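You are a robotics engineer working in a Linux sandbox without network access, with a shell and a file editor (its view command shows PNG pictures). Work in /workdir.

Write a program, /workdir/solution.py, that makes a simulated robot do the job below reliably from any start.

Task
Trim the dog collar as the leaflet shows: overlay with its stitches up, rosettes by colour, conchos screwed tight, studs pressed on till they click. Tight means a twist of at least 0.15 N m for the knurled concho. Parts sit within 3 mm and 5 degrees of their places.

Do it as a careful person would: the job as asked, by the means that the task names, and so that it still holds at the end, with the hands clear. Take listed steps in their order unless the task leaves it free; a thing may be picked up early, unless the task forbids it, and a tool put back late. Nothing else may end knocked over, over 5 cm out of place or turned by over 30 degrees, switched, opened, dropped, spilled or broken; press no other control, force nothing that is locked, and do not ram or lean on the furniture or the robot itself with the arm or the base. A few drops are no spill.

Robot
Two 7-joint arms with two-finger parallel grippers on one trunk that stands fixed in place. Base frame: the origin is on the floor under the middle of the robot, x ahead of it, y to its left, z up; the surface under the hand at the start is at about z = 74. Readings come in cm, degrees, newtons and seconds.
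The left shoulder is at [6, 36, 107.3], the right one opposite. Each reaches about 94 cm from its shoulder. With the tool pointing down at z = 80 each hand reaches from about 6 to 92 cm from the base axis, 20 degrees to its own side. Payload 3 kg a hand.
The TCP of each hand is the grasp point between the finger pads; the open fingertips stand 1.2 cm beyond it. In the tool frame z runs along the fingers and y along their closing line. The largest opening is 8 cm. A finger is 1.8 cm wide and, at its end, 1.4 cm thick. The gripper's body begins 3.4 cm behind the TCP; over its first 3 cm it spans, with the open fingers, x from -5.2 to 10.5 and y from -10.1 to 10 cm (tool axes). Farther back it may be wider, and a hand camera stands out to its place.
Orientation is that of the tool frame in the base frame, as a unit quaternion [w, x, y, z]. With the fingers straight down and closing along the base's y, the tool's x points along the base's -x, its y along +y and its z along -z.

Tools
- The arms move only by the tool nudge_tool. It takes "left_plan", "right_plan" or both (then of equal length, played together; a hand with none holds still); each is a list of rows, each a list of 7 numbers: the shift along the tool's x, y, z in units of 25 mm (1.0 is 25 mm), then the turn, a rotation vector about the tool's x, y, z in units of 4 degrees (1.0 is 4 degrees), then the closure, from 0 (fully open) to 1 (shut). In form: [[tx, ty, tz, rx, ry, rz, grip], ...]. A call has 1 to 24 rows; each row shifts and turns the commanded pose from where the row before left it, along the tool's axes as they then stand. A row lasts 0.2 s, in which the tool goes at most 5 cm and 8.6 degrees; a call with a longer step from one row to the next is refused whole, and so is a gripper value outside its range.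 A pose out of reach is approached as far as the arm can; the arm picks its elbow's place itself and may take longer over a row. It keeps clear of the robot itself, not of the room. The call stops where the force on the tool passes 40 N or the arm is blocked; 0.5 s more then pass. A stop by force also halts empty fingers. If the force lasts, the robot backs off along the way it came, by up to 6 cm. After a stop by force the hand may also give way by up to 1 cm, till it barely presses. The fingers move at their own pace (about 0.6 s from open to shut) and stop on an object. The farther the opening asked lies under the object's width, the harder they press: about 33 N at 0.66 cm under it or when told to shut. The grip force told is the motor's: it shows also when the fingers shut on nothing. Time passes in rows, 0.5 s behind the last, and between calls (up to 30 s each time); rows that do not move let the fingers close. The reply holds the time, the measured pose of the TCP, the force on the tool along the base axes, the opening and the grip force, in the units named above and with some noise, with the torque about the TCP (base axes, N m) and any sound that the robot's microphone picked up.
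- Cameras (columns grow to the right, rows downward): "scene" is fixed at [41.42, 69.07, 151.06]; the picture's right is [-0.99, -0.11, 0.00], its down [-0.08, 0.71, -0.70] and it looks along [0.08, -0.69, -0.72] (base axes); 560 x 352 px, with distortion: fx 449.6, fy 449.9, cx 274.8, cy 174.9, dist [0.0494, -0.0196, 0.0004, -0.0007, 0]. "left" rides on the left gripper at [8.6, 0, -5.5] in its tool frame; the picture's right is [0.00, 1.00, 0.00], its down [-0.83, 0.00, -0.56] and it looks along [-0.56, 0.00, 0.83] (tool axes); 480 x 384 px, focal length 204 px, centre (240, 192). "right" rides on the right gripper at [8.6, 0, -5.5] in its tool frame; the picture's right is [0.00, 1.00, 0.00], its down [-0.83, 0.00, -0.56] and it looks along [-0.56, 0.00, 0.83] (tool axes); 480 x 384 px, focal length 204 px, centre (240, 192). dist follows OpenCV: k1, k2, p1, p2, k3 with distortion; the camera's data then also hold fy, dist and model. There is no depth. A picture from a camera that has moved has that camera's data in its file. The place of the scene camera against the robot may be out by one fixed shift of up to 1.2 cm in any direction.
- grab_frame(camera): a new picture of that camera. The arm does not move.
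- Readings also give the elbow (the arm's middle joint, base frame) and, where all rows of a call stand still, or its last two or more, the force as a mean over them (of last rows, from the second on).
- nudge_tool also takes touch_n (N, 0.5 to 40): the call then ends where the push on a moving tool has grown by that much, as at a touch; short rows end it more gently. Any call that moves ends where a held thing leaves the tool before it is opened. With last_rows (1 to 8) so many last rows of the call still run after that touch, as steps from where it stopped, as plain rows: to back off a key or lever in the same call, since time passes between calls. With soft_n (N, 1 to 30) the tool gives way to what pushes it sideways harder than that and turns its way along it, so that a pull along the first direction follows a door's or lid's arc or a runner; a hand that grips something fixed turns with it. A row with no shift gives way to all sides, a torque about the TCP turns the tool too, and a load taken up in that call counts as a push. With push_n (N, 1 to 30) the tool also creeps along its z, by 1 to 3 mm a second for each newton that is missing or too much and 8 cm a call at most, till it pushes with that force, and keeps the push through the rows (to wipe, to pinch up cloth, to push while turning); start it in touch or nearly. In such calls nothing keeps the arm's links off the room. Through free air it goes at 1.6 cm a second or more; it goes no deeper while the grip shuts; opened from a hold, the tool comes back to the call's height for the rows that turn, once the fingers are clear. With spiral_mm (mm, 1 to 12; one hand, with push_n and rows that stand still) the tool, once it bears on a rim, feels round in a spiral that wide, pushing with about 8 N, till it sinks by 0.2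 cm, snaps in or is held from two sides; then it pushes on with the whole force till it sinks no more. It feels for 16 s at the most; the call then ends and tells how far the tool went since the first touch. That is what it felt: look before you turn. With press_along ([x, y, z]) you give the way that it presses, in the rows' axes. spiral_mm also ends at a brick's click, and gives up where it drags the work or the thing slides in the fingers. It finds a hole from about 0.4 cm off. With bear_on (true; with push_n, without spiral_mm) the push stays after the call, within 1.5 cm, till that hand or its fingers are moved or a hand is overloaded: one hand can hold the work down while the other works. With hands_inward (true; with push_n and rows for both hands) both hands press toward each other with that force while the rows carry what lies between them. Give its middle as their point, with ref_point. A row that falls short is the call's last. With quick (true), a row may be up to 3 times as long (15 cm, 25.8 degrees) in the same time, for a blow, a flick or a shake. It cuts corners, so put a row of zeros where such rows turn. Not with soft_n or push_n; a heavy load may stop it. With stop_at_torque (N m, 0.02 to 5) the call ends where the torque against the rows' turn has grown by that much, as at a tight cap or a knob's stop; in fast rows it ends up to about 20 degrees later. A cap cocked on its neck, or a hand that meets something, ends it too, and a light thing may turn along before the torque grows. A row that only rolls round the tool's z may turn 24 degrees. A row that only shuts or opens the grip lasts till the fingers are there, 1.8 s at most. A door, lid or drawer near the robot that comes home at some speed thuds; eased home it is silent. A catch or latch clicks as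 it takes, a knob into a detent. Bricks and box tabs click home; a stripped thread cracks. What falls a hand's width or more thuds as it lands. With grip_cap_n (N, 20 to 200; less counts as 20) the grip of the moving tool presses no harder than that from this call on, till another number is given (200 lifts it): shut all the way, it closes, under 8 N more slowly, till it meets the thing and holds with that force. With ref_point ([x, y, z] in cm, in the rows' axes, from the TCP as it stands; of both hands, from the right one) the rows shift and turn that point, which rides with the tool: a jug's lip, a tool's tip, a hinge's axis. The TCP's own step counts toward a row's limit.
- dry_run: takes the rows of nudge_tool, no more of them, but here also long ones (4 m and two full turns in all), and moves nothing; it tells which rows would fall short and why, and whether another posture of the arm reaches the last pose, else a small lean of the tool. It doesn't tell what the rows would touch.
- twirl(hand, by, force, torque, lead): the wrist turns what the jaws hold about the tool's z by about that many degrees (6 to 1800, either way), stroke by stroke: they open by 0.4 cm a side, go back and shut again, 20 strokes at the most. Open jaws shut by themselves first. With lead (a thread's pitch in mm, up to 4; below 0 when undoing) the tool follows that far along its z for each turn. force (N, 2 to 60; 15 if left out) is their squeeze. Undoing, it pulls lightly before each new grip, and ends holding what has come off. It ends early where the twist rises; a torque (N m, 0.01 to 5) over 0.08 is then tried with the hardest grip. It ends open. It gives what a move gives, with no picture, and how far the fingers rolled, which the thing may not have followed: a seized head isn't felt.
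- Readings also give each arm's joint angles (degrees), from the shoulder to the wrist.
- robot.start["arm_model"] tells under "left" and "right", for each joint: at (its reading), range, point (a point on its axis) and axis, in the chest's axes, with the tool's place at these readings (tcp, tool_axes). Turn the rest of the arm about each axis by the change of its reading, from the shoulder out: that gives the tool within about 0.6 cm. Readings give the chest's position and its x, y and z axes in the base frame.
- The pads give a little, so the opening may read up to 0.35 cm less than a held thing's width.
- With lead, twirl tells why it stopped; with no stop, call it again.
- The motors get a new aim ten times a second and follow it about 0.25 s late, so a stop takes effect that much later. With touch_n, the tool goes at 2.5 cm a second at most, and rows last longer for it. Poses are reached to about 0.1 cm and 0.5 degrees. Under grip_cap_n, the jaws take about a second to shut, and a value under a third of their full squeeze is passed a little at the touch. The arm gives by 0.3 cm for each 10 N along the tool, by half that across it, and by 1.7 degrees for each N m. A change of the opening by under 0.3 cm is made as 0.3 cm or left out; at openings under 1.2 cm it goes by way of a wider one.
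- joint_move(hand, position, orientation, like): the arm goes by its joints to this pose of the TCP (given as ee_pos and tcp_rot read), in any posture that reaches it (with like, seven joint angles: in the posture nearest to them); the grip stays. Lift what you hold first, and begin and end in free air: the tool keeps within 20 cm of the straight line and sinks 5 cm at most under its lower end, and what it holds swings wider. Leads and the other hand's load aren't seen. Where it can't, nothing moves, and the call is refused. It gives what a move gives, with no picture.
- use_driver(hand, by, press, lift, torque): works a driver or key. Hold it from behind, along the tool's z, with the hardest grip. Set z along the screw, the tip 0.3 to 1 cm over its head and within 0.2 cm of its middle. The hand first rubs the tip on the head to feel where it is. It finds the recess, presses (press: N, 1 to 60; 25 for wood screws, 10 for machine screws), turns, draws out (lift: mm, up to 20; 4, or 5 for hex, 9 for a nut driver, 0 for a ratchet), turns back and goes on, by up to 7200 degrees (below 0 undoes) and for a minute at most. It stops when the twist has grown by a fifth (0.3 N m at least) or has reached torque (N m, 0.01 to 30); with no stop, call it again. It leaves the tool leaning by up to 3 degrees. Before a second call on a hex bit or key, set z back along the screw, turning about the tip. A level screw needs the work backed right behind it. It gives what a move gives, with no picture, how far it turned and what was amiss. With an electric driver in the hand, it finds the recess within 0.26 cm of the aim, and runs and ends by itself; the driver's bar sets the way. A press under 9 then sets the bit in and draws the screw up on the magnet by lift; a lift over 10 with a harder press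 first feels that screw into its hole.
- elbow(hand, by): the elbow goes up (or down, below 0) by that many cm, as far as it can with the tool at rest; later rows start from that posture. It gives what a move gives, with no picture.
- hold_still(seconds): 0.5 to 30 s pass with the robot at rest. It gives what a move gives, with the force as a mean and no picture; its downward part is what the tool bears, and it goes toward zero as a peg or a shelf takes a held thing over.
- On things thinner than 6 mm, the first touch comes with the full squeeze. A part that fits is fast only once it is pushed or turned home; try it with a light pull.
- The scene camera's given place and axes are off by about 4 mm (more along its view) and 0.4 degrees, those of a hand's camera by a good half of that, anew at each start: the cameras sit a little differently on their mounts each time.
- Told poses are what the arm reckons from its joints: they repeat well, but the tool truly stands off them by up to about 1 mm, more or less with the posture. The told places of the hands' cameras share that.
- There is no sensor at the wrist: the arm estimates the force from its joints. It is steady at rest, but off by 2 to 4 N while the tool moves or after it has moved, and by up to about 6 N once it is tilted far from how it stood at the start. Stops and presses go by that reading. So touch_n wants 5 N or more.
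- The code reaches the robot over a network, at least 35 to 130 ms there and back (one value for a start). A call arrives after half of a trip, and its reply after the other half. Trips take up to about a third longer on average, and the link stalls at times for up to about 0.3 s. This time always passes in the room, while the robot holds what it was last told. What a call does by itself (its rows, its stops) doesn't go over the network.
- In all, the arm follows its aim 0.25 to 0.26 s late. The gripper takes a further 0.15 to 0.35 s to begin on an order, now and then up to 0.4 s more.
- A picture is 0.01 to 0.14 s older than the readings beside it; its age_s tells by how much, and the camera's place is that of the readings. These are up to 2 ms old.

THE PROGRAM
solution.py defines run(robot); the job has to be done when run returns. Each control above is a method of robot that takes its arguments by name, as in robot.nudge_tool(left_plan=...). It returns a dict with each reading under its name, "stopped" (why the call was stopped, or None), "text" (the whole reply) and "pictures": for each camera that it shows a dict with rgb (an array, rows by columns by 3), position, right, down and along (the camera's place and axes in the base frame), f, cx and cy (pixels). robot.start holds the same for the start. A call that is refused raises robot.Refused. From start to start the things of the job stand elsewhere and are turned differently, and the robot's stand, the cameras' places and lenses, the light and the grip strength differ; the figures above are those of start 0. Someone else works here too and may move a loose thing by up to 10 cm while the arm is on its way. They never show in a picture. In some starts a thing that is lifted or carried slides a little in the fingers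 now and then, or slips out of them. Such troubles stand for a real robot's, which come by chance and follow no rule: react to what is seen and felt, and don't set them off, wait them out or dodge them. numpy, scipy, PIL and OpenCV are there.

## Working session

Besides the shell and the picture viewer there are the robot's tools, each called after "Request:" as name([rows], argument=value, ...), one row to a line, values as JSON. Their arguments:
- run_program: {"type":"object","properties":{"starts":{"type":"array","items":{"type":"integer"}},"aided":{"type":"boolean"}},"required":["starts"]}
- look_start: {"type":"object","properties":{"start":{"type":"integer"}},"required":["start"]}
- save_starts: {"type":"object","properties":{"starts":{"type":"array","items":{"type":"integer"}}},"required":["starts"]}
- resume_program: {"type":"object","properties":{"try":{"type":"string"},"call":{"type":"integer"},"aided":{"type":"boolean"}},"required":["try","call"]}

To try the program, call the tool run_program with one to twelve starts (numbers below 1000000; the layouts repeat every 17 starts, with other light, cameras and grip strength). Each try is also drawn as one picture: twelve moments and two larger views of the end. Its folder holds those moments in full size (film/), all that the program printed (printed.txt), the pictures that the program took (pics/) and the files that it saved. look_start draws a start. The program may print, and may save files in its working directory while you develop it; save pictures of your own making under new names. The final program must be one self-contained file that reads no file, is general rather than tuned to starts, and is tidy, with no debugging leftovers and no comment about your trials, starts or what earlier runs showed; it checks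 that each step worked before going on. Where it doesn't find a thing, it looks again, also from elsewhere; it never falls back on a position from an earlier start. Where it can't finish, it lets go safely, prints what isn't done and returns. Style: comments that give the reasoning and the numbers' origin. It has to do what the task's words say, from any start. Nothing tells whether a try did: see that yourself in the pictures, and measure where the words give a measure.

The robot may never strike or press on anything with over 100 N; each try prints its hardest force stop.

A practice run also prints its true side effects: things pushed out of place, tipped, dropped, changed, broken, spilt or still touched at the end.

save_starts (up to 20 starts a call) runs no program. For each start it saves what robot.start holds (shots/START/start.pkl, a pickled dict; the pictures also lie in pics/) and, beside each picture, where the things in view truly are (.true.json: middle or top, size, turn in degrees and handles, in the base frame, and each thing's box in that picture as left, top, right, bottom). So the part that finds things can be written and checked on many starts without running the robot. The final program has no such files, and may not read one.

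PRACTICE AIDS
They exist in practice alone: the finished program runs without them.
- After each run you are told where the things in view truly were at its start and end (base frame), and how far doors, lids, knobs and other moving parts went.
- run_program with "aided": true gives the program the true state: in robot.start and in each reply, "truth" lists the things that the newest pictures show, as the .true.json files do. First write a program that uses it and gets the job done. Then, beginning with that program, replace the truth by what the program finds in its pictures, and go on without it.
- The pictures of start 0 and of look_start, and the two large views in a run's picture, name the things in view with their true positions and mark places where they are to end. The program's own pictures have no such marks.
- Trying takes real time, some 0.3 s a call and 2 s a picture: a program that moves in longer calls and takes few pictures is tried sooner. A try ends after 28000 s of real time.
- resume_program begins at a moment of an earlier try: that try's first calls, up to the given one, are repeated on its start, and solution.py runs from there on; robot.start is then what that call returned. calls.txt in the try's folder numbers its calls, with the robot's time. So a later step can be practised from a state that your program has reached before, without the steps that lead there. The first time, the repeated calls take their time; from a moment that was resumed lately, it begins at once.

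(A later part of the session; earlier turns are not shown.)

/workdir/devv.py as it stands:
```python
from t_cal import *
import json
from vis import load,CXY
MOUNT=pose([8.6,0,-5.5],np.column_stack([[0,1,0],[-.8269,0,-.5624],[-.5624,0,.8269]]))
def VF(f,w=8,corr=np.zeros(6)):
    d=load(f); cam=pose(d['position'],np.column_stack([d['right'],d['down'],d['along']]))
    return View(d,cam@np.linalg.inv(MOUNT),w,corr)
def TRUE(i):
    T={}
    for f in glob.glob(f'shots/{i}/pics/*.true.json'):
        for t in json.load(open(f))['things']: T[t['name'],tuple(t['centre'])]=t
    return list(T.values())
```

```bash
cd /workdir && timeout 500 python3 t_mid5.py 038_start284 038_start290 038_start295; md5sum solution.py runs/038_start295/solution.py
```

```text
038_start284
   -4 361:0.2 372:2.0 378:1.5 381:1.6 387:0.1 389:-0.9 442:1.0 453:11.9 488:-7.3
   -2 310:-11.3 323:-1.0 329:-0.9 331:-0.7 494:1.7 496:1.0 522:3.0 533:11.5 568:-6.9
   0 262:12.0 274:0.3 280:0.1 282:0.2 573:-0.5 575:-0.6 604:-0.2 614:-3.3 649:1.9
   2 210:-1.4 223:1.2 229:0.4 231:-0.4 654:-0.3 656:-0.9 685:0.8 695:-7.3 729:-4.7
   4 159:-8.8 173:-0.7 180:-0.0 182:-0.7 734:-0.4 736:0.0 848:-0.2 858:4.4 892:10.9
038_start290
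   -4 395:14.1 407:-0.0 413:0.3 415:0.4 421:0.1 423:0.0 450:0.8 462:-14.6 498:-5.0
   -2 346:10.9 357:-0.1 364:0.2 366:0.1 503:-0.2 505:-0.2 532:7.2 542:6.2 577:2.6
   0 159:6.7 298:0.4 310:0.5 316:0.3 318:0.2 582:-0.5 584:-0.2 611:-0.4 621:-13.3 656:-0.5
   2 247:-13.4 260:0.8 266:0.8 268:0.7 661:1.7 663:1.9 730:1.7 740:11.3 775:9.3
   4 199:14.3 211:0.9 217:0.1 219:0.6 780:-1.7 782:-1.6 862:-1.8 872:-14.1 906:-4.5
038_start295
   -4 354:4.3 365:1.1 371:1.3 374:0.9 380:1.3 382:2.5 409:0.9 420:-2.0 456:11.0
   -2 303:3.7 315:-0.6 322:-0.2 324:-0.2 461:-1.2 463:-0.7 490:2.5 500:-2.0 535:-10.2
   0 255:2.3 267:0.5 273:0.3 275:0.5 540:-0.3 543:-0.0 571:-1.4 582:6.4 617:-8.8
   2 206:5.6 218:0.5 224:1.0 226:1.3 622:-0.0 624:0.6 650:2.1 660:9.2 695:12.7
   4 157:4.0 169:-0.1 175:0.1 178:0.3 700:-1.3 702:-1.0 731:1.0 741:4.3 776:3.4
e1c756bb1e3632a0a4309f3bbab5d22d  solution.py
e1c756bb1e3632a0a4309f3bbab5d22d  runs/038_start295/solution.py
```

View /workdir/view/end1.png

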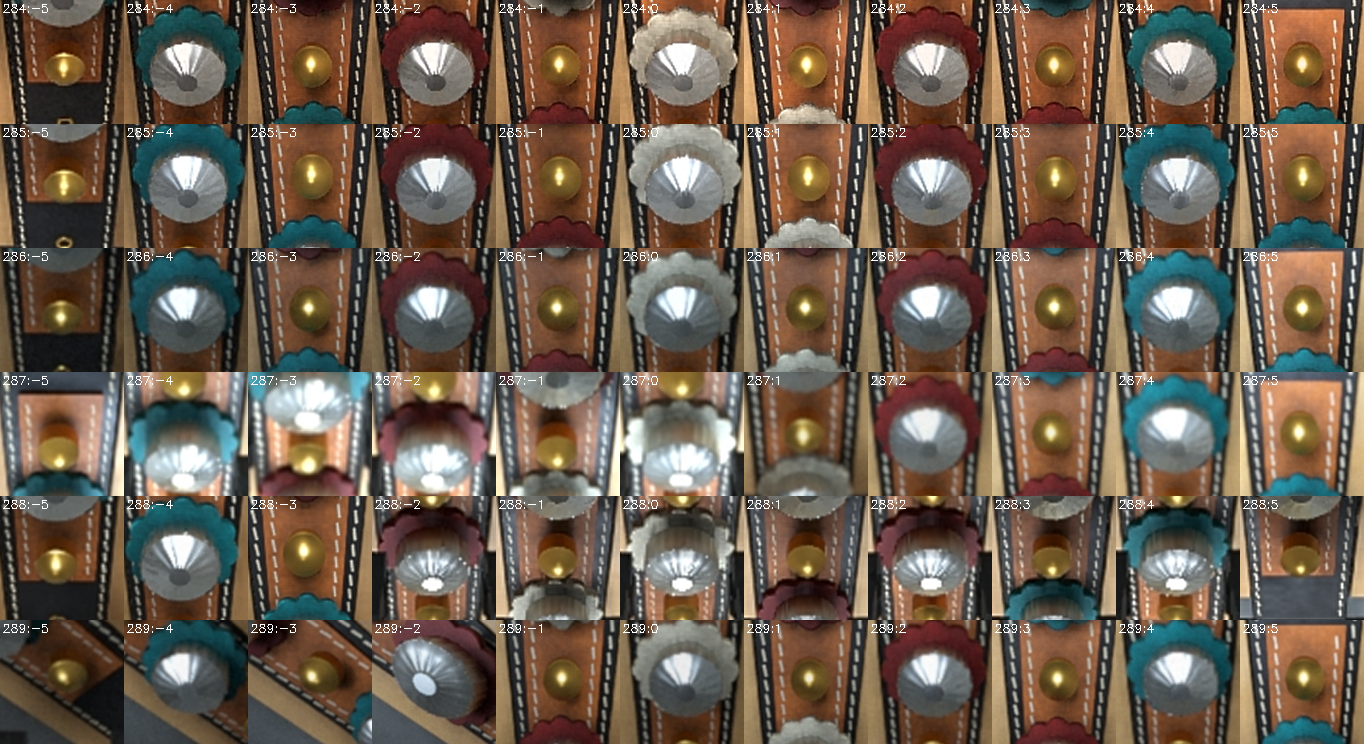

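View /workdir/view/end2.png

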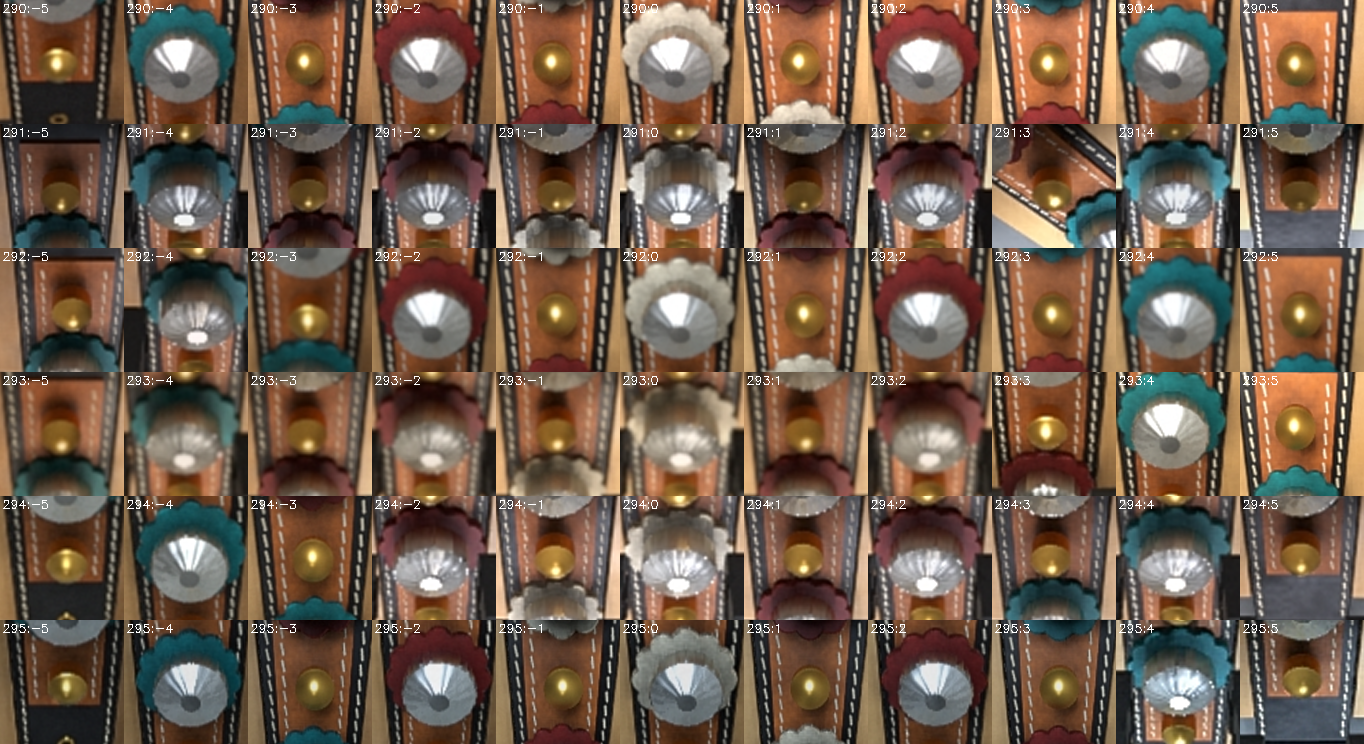

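View /workdir/view/c.png

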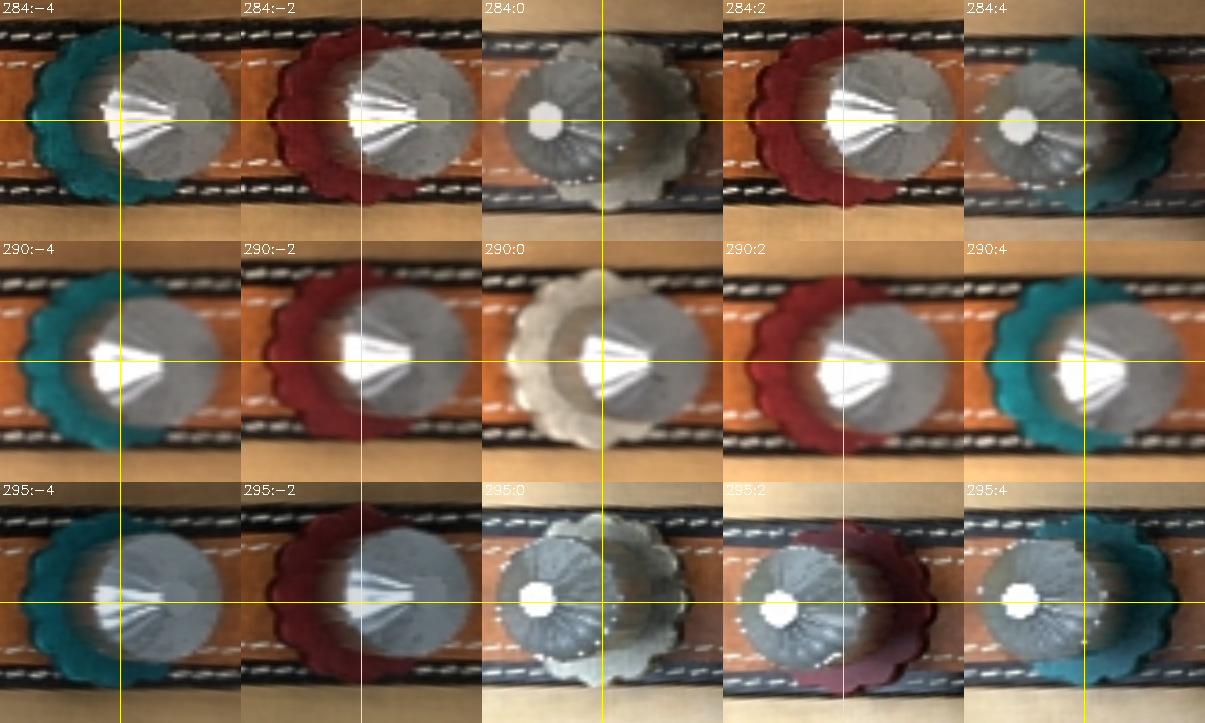

